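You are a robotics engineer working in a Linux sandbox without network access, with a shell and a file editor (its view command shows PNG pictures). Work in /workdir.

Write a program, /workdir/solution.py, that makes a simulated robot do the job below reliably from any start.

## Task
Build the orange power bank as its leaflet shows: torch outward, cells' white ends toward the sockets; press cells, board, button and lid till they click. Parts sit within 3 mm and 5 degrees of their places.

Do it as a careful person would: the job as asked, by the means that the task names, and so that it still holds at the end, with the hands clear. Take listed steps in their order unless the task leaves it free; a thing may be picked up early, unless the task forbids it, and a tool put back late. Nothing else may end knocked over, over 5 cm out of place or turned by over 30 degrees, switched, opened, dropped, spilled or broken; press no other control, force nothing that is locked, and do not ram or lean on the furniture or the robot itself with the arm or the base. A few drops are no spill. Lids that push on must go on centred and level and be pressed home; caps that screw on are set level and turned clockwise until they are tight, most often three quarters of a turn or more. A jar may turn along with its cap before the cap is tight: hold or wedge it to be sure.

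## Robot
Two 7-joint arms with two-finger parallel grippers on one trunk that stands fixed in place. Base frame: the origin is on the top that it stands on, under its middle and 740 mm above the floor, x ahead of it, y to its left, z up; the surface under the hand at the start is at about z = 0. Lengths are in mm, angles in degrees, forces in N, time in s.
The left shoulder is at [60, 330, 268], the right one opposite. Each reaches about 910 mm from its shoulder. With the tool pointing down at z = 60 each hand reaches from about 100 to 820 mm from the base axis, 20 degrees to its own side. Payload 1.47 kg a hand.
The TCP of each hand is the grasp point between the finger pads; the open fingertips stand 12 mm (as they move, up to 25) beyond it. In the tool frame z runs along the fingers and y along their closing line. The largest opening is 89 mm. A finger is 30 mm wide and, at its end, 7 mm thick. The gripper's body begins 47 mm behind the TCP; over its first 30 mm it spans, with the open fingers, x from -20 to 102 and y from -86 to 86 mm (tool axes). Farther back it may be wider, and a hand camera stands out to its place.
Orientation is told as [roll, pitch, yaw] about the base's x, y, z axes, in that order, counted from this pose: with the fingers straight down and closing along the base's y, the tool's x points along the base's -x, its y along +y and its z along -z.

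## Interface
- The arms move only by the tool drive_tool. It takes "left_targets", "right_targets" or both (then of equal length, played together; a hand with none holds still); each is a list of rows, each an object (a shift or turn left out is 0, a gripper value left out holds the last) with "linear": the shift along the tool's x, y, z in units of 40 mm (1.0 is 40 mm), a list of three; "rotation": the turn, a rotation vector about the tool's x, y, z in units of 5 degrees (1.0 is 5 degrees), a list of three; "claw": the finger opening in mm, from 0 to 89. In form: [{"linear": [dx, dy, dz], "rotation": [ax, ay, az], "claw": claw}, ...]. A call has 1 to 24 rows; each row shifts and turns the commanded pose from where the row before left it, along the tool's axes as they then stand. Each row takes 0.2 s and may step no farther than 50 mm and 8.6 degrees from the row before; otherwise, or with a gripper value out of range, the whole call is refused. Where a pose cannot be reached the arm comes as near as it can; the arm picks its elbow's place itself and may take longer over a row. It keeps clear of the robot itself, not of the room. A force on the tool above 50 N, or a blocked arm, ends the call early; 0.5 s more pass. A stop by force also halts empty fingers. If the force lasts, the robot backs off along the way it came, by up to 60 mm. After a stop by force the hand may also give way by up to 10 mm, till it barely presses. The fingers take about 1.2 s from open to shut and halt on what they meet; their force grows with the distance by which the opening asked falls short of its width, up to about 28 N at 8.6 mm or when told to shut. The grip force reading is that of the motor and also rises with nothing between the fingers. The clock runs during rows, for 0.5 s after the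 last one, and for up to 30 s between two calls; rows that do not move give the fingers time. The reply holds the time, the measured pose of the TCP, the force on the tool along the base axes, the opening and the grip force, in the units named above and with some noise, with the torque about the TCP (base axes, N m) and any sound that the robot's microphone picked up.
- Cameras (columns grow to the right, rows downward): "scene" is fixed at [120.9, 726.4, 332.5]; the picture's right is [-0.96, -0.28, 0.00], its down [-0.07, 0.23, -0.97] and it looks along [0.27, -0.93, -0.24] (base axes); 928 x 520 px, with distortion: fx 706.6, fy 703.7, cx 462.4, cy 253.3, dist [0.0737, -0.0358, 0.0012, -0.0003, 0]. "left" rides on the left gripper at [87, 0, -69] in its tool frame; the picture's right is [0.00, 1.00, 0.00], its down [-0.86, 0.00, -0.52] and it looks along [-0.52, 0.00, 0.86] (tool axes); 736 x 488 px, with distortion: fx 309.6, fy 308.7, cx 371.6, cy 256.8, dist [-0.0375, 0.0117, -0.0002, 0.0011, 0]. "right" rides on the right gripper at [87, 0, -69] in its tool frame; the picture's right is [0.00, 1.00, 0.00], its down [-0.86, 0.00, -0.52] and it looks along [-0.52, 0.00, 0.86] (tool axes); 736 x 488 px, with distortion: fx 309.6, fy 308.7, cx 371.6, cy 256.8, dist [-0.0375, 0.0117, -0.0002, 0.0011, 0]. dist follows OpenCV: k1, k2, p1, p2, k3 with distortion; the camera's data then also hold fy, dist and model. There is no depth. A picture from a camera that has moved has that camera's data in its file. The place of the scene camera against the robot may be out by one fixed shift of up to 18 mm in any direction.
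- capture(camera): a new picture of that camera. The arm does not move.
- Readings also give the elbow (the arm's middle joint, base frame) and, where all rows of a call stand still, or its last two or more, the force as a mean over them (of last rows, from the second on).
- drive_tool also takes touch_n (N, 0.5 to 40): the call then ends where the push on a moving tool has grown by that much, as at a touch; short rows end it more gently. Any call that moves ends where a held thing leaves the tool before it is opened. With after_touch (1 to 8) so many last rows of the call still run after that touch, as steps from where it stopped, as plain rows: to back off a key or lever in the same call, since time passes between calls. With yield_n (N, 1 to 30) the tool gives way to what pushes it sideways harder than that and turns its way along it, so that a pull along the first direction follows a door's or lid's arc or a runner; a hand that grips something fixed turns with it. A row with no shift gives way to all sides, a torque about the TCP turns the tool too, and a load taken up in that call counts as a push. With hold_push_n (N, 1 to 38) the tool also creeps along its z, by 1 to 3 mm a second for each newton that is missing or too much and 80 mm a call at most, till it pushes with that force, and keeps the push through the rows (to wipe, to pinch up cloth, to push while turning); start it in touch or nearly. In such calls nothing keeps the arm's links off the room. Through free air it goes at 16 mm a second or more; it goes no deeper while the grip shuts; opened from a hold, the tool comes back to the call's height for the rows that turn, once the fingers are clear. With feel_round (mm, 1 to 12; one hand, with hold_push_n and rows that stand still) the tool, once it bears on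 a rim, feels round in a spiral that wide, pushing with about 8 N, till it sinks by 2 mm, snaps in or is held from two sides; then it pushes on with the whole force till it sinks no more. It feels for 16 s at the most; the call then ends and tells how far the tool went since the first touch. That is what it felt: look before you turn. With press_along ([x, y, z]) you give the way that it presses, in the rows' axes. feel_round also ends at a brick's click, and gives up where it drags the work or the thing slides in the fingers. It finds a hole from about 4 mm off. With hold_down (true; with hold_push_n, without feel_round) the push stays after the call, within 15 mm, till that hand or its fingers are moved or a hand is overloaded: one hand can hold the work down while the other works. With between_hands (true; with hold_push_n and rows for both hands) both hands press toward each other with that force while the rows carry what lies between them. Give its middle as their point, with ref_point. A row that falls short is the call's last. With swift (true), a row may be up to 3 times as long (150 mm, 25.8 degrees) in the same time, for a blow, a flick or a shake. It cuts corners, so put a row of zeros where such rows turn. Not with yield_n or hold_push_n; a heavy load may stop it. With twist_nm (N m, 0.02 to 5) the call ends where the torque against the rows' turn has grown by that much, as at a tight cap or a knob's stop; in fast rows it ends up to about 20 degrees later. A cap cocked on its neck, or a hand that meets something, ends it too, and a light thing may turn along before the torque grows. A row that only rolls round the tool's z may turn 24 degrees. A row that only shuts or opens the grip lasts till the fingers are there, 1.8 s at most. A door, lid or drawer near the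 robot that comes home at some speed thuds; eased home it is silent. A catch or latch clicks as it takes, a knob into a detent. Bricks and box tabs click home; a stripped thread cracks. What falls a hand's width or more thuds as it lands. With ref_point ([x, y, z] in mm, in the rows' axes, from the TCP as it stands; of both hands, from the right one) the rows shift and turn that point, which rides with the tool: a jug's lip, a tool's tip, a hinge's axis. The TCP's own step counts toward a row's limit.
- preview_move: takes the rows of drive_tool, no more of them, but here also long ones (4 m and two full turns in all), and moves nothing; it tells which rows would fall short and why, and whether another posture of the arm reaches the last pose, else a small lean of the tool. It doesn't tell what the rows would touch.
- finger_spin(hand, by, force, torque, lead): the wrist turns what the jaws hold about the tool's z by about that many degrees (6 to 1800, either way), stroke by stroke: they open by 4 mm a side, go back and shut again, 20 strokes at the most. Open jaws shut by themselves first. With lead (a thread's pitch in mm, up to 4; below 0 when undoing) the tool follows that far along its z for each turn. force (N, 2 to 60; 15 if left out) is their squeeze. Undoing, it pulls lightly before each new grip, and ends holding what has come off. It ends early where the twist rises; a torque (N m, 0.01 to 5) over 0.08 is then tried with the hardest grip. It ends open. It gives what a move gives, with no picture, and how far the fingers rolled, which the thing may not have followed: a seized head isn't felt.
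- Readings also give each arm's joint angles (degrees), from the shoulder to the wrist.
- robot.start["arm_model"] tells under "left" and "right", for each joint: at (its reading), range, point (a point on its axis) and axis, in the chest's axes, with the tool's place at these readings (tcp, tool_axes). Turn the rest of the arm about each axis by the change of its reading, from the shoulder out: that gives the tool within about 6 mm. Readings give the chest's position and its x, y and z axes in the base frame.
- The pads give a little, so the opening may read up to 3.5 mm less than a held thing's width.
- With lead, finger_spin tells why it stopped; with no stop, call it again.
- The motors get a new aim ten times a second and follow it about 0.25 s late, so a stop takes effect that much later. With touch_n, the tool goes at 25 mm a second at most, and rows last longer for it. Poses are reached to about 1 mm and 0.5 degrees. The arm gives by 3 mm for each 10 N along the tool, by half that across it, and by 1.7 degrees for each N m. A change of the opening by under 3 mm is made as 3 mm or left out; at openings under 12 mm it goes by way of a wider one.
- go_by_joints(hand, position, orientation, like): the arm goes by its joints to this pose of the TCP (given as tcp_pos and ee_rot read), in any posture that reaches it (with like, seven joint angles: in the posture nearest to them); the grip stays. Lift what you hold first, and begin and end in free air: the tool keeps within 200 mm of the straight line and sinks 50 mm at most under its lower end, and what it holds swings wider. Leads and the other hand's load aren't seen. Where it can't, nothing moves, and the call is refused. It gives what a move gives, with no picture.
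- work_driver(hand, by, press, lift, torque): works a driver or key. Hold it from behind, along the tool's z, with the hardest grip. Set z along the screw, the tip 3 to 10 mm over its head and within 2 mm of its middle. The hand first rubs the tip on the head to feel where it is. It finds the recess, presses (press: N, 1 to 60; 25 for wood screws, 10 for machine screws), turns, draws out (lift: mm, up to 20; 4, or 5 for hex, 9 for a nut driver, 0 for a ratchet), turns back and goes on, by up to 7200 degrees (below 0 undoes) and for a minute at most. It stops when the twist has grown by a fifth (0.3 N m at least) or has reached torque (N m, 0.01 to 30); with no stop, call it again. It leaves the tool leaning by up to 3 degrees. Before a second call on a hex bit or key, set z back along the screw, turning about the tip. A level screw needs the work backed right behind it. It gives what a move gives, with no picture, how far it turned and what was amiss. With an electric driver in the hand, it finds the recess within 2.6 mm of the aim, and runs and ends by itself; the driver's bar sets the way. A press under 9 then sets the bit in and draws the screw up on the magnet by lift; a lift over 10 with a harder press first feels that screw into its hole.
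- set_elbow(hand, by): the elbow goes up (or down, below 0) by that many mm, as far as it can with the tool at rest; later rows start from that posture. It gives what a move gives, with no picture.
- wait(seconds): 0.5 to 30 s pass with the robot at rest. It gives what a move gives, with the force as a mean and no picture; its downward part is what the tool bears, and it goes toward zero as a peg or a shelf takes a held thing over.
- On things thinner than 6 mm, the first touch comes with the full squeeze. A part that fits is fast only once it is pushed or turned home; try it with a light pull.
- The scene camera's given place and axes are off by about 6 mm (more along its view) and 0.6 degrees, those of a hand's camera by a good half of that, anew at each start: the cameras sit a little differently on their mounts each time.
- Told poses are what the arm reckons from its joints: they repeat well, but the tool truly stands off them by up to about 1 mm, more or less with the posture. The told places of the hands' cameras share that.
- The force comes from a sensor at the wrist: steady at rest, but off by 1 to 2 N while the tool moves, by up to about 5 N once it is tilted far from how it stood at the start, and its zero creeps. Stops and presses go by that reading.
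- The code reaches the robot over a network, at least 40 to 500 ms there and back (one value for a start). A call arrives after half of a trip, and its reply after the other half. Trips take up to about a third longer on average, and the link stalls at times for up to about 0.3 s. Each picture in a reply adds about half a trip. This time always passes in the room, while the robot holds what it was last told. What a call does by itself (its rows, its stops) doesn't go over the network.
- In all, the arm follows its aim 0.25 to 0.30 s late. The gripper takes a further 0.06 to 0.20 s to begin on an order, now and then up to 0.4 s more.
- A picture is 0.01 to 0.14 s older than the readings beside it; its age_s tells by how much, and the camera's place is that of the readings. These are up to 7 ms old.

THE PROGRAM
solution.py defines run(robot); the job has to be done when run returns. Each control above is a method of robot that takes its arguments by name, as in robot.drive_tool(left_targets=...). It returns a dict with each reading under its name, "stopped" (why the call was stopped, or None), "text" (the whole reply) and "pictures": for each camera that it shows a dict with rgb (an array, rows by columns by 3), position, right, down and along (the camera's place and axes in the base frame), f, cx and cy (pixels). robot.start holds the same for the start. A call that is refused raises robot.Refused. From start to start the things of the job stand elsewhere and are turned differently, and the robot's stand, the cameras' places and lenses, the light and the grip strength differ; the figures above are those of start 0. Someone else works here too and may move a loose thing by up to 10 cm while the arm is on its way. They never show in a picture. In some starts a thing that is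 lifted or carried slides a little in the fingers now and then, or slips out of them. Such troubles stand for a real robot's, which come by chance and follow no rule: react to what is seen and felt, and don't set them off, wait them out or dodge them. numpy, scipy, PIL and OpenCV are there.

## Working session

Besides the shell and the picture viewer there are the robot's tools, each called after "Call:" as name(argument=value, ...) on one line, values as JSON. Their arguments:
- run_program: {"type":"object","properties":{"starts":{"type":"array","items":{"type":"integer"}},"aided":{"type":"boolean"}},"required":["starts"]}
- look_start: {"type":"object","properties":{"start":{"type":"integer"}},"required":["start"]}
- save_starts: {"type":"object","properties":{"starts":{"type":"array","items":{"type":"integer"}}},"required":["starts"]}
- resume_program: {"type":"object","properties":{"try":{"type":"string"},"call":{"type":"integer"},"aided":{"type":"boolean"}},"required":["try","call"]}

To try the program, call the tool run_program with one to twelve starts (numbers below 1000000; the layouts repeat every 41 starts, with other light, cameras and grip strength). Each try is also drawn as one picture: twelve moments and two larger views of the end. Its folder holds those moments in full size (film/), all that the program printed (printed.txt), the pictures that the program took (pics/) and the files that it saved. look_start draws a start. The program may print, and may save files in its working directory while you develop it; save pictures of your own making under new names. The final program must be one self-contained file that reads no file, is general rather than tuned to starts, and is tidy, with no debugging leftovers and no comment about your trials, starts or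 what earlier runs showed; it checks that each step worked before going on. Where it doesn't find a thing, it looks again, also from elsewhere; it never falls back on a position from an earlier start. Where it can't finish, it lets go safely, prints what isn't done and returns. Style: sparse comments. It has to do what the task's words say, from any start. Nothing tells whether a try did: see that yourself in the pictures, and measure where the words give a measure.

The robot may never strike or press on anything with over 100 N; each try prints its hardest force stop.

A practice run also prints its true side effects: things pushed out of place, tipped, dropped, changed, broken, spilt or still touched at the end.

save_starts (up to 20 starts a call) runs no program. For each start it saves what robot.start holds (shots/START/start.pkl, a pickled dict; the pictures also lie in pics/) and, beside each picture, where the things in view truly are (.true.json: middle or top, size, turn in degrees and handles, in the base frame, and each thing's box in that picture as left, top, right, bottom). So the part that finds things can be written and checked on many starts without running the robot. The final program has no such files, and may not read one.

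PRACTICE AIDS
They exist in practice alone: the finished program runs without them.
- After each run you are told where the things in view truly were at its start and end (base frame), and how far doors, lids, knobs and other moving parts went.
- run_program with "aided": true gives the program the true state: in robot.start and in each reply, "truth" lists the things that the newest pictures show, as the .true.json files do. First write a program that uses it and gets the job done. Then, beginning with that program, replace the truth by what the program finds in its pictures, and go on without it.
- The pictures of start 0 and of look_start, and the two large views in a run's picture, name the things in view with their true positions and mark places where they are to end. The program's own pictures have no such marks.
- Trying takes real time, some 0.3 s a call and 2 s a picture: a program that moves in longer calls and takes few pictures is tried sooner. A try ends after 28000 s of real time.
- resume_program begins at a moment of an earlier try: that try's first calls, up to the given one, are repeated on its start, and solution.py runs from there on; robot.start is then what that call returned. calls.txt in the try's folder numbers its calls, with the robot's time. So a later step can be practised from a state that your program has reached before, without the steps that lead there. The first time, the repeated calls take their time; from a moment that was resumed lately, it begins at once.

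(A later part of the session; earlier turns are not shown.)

View /tmp/a1.png

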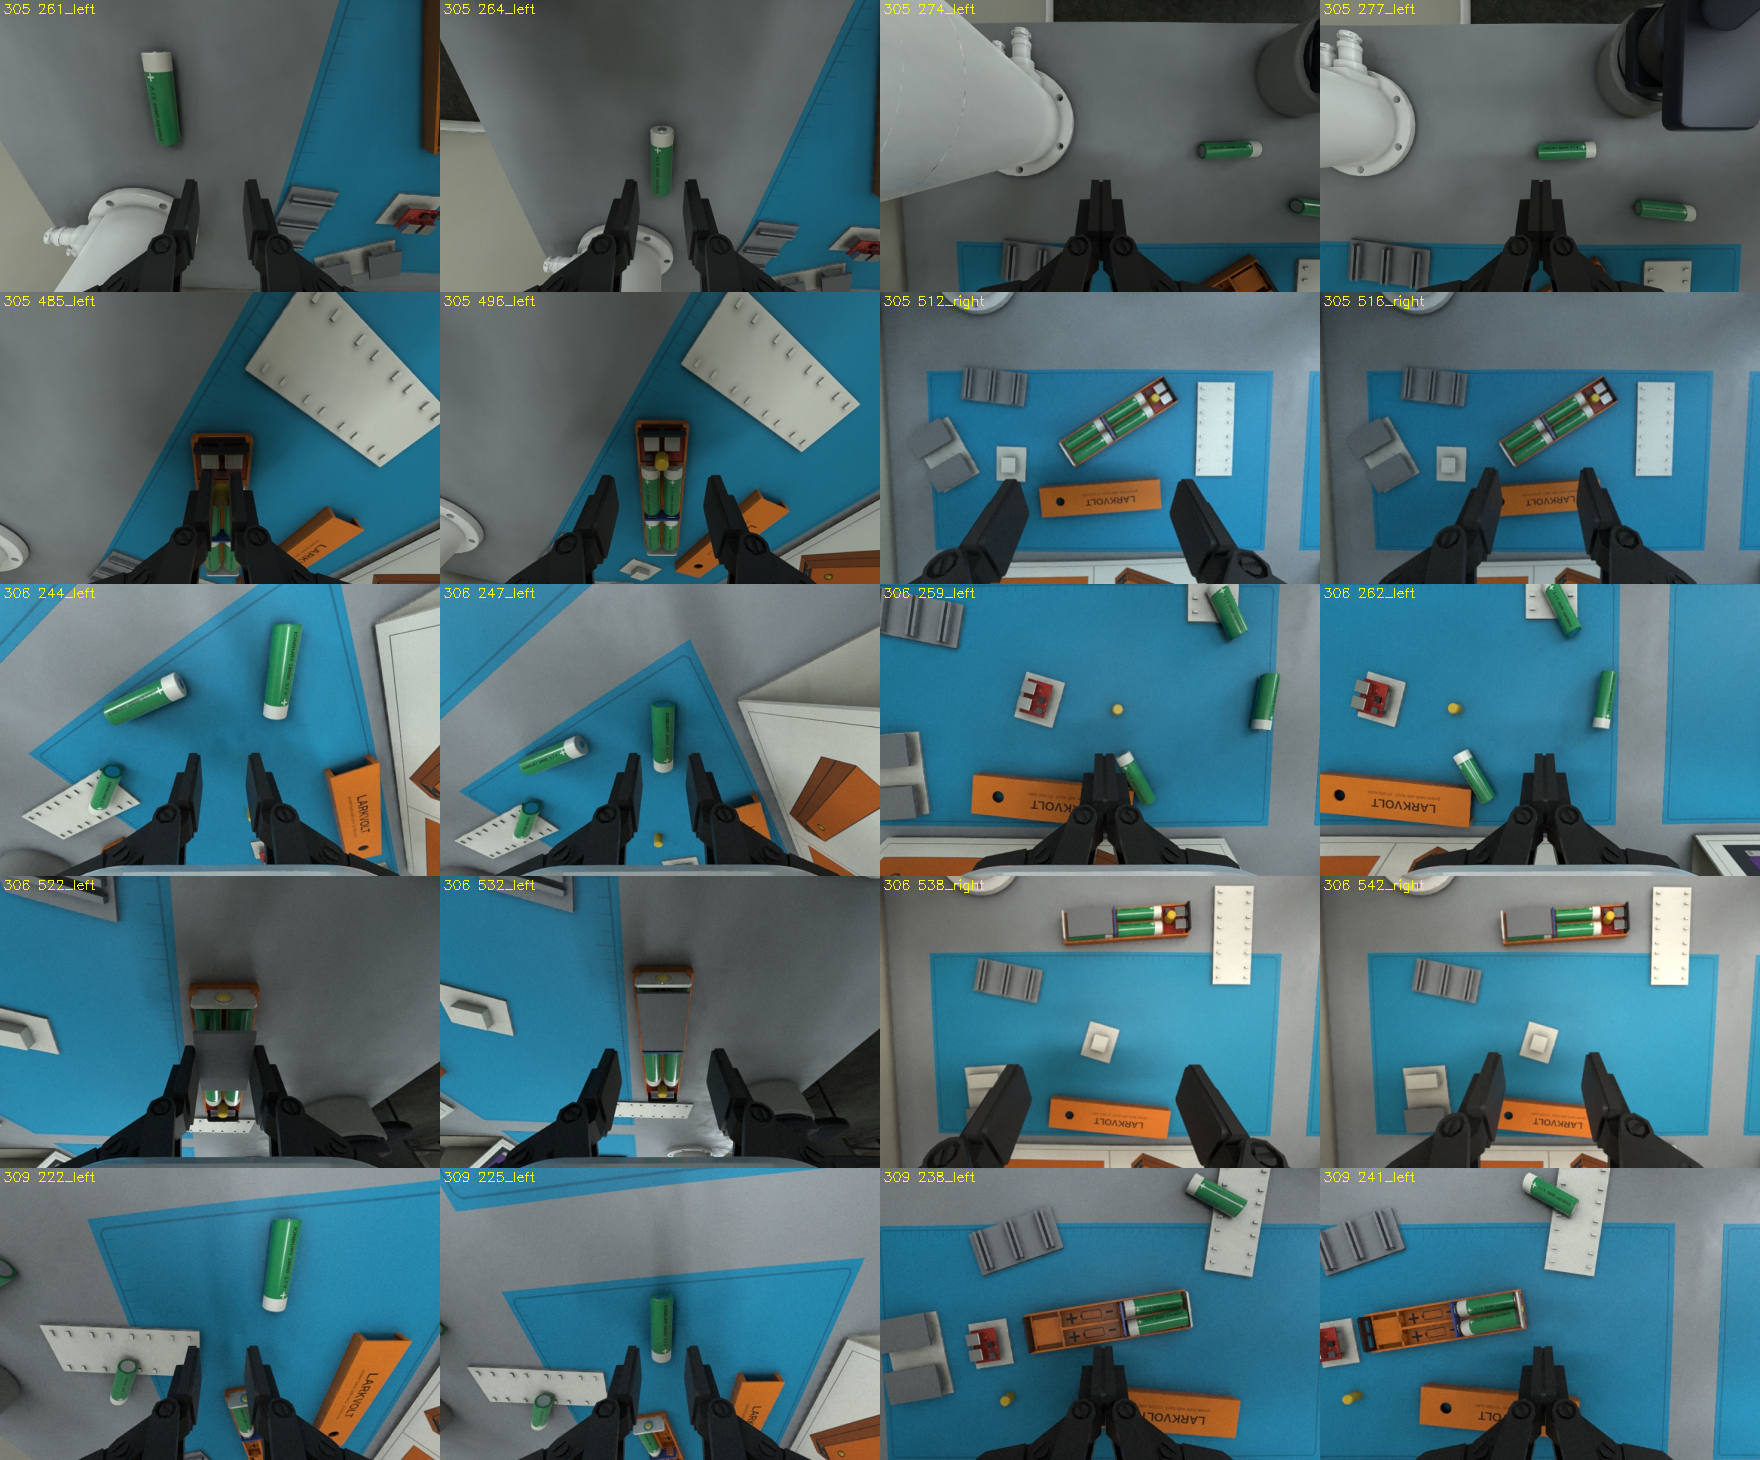

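View /tmp/a2.png

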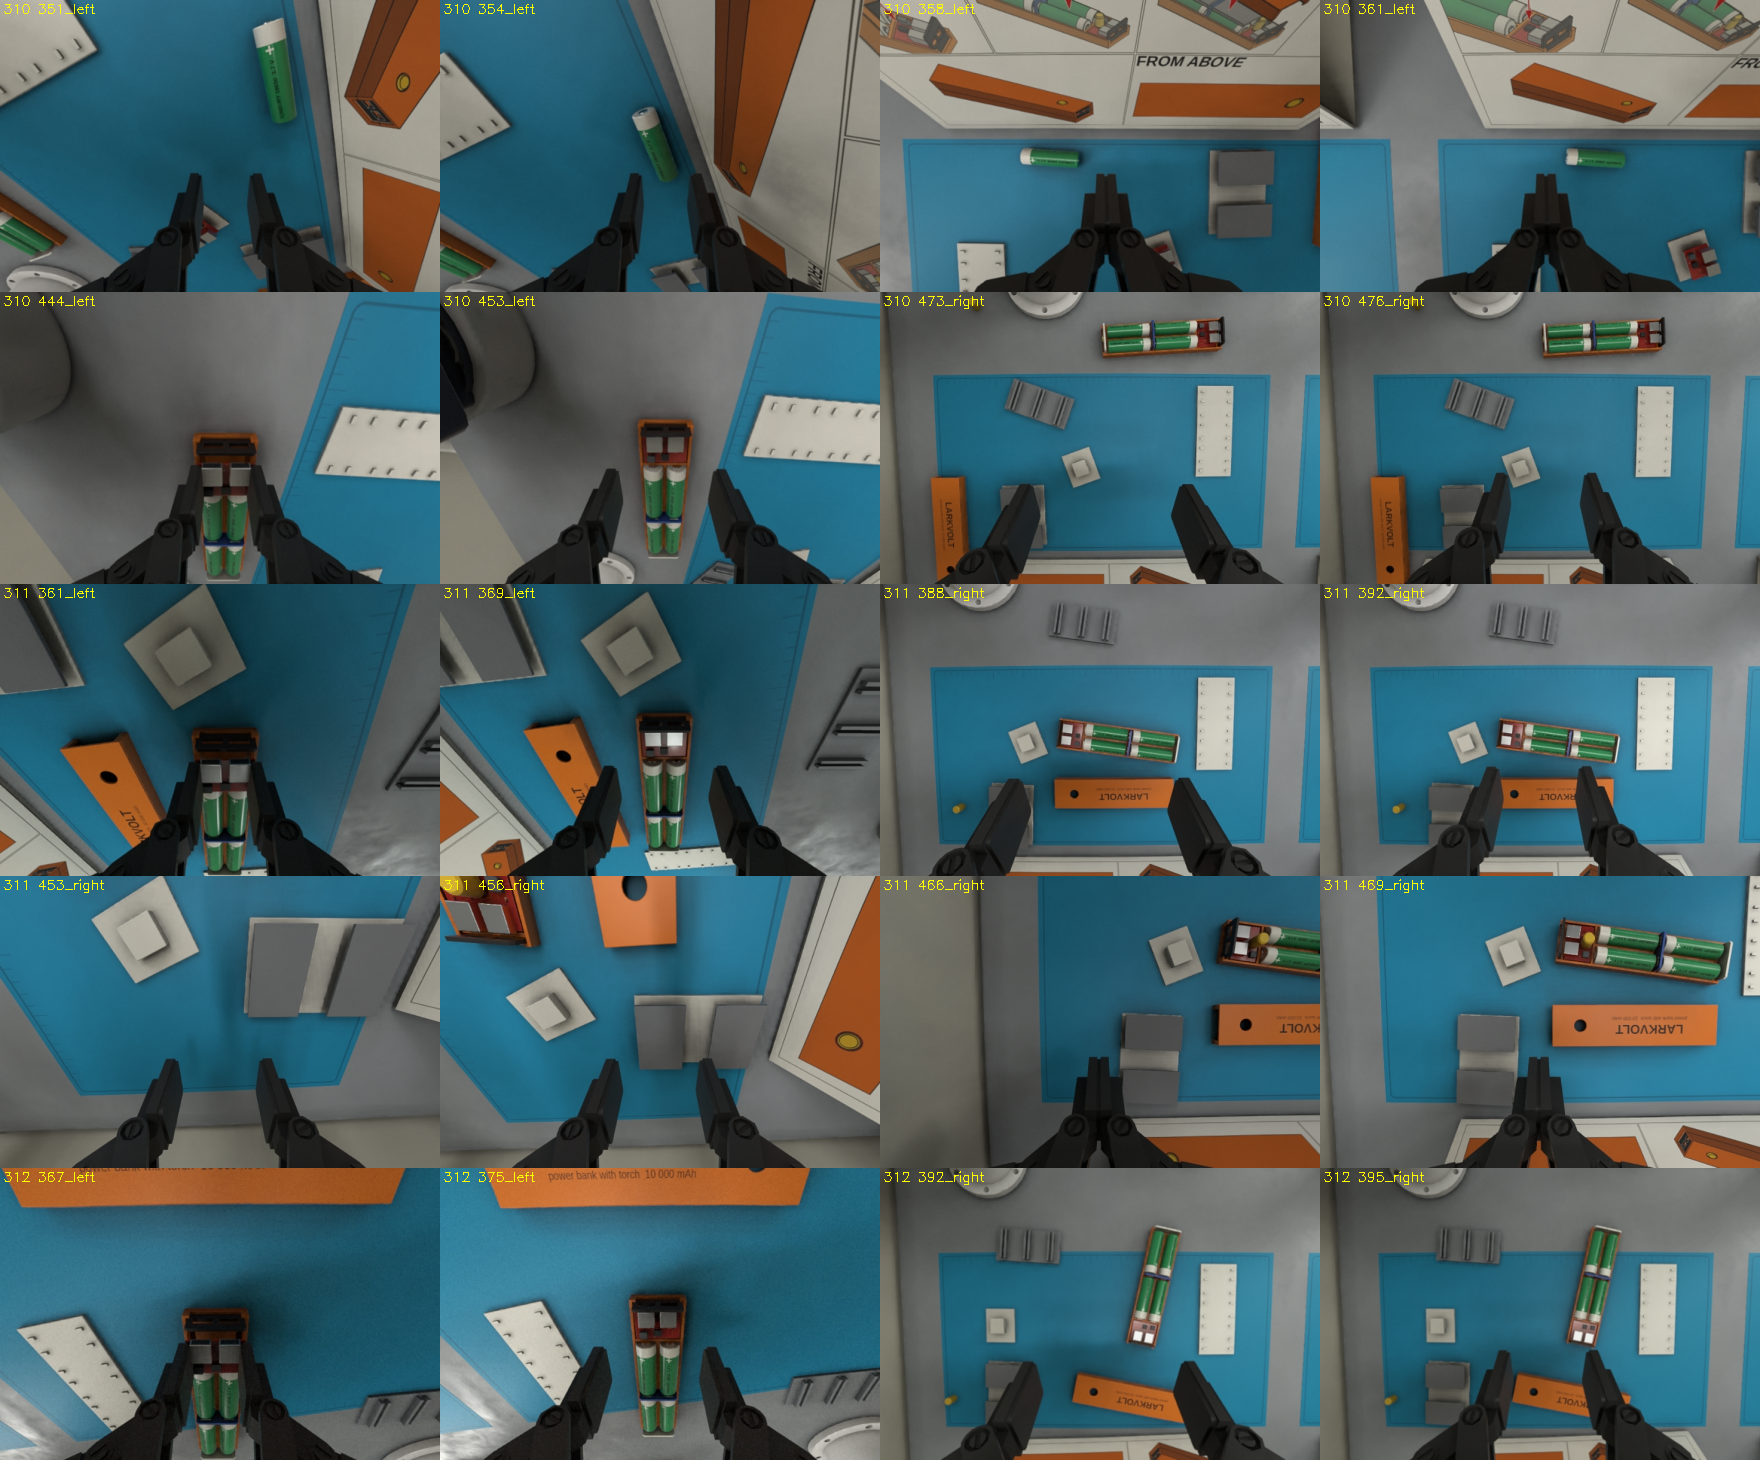

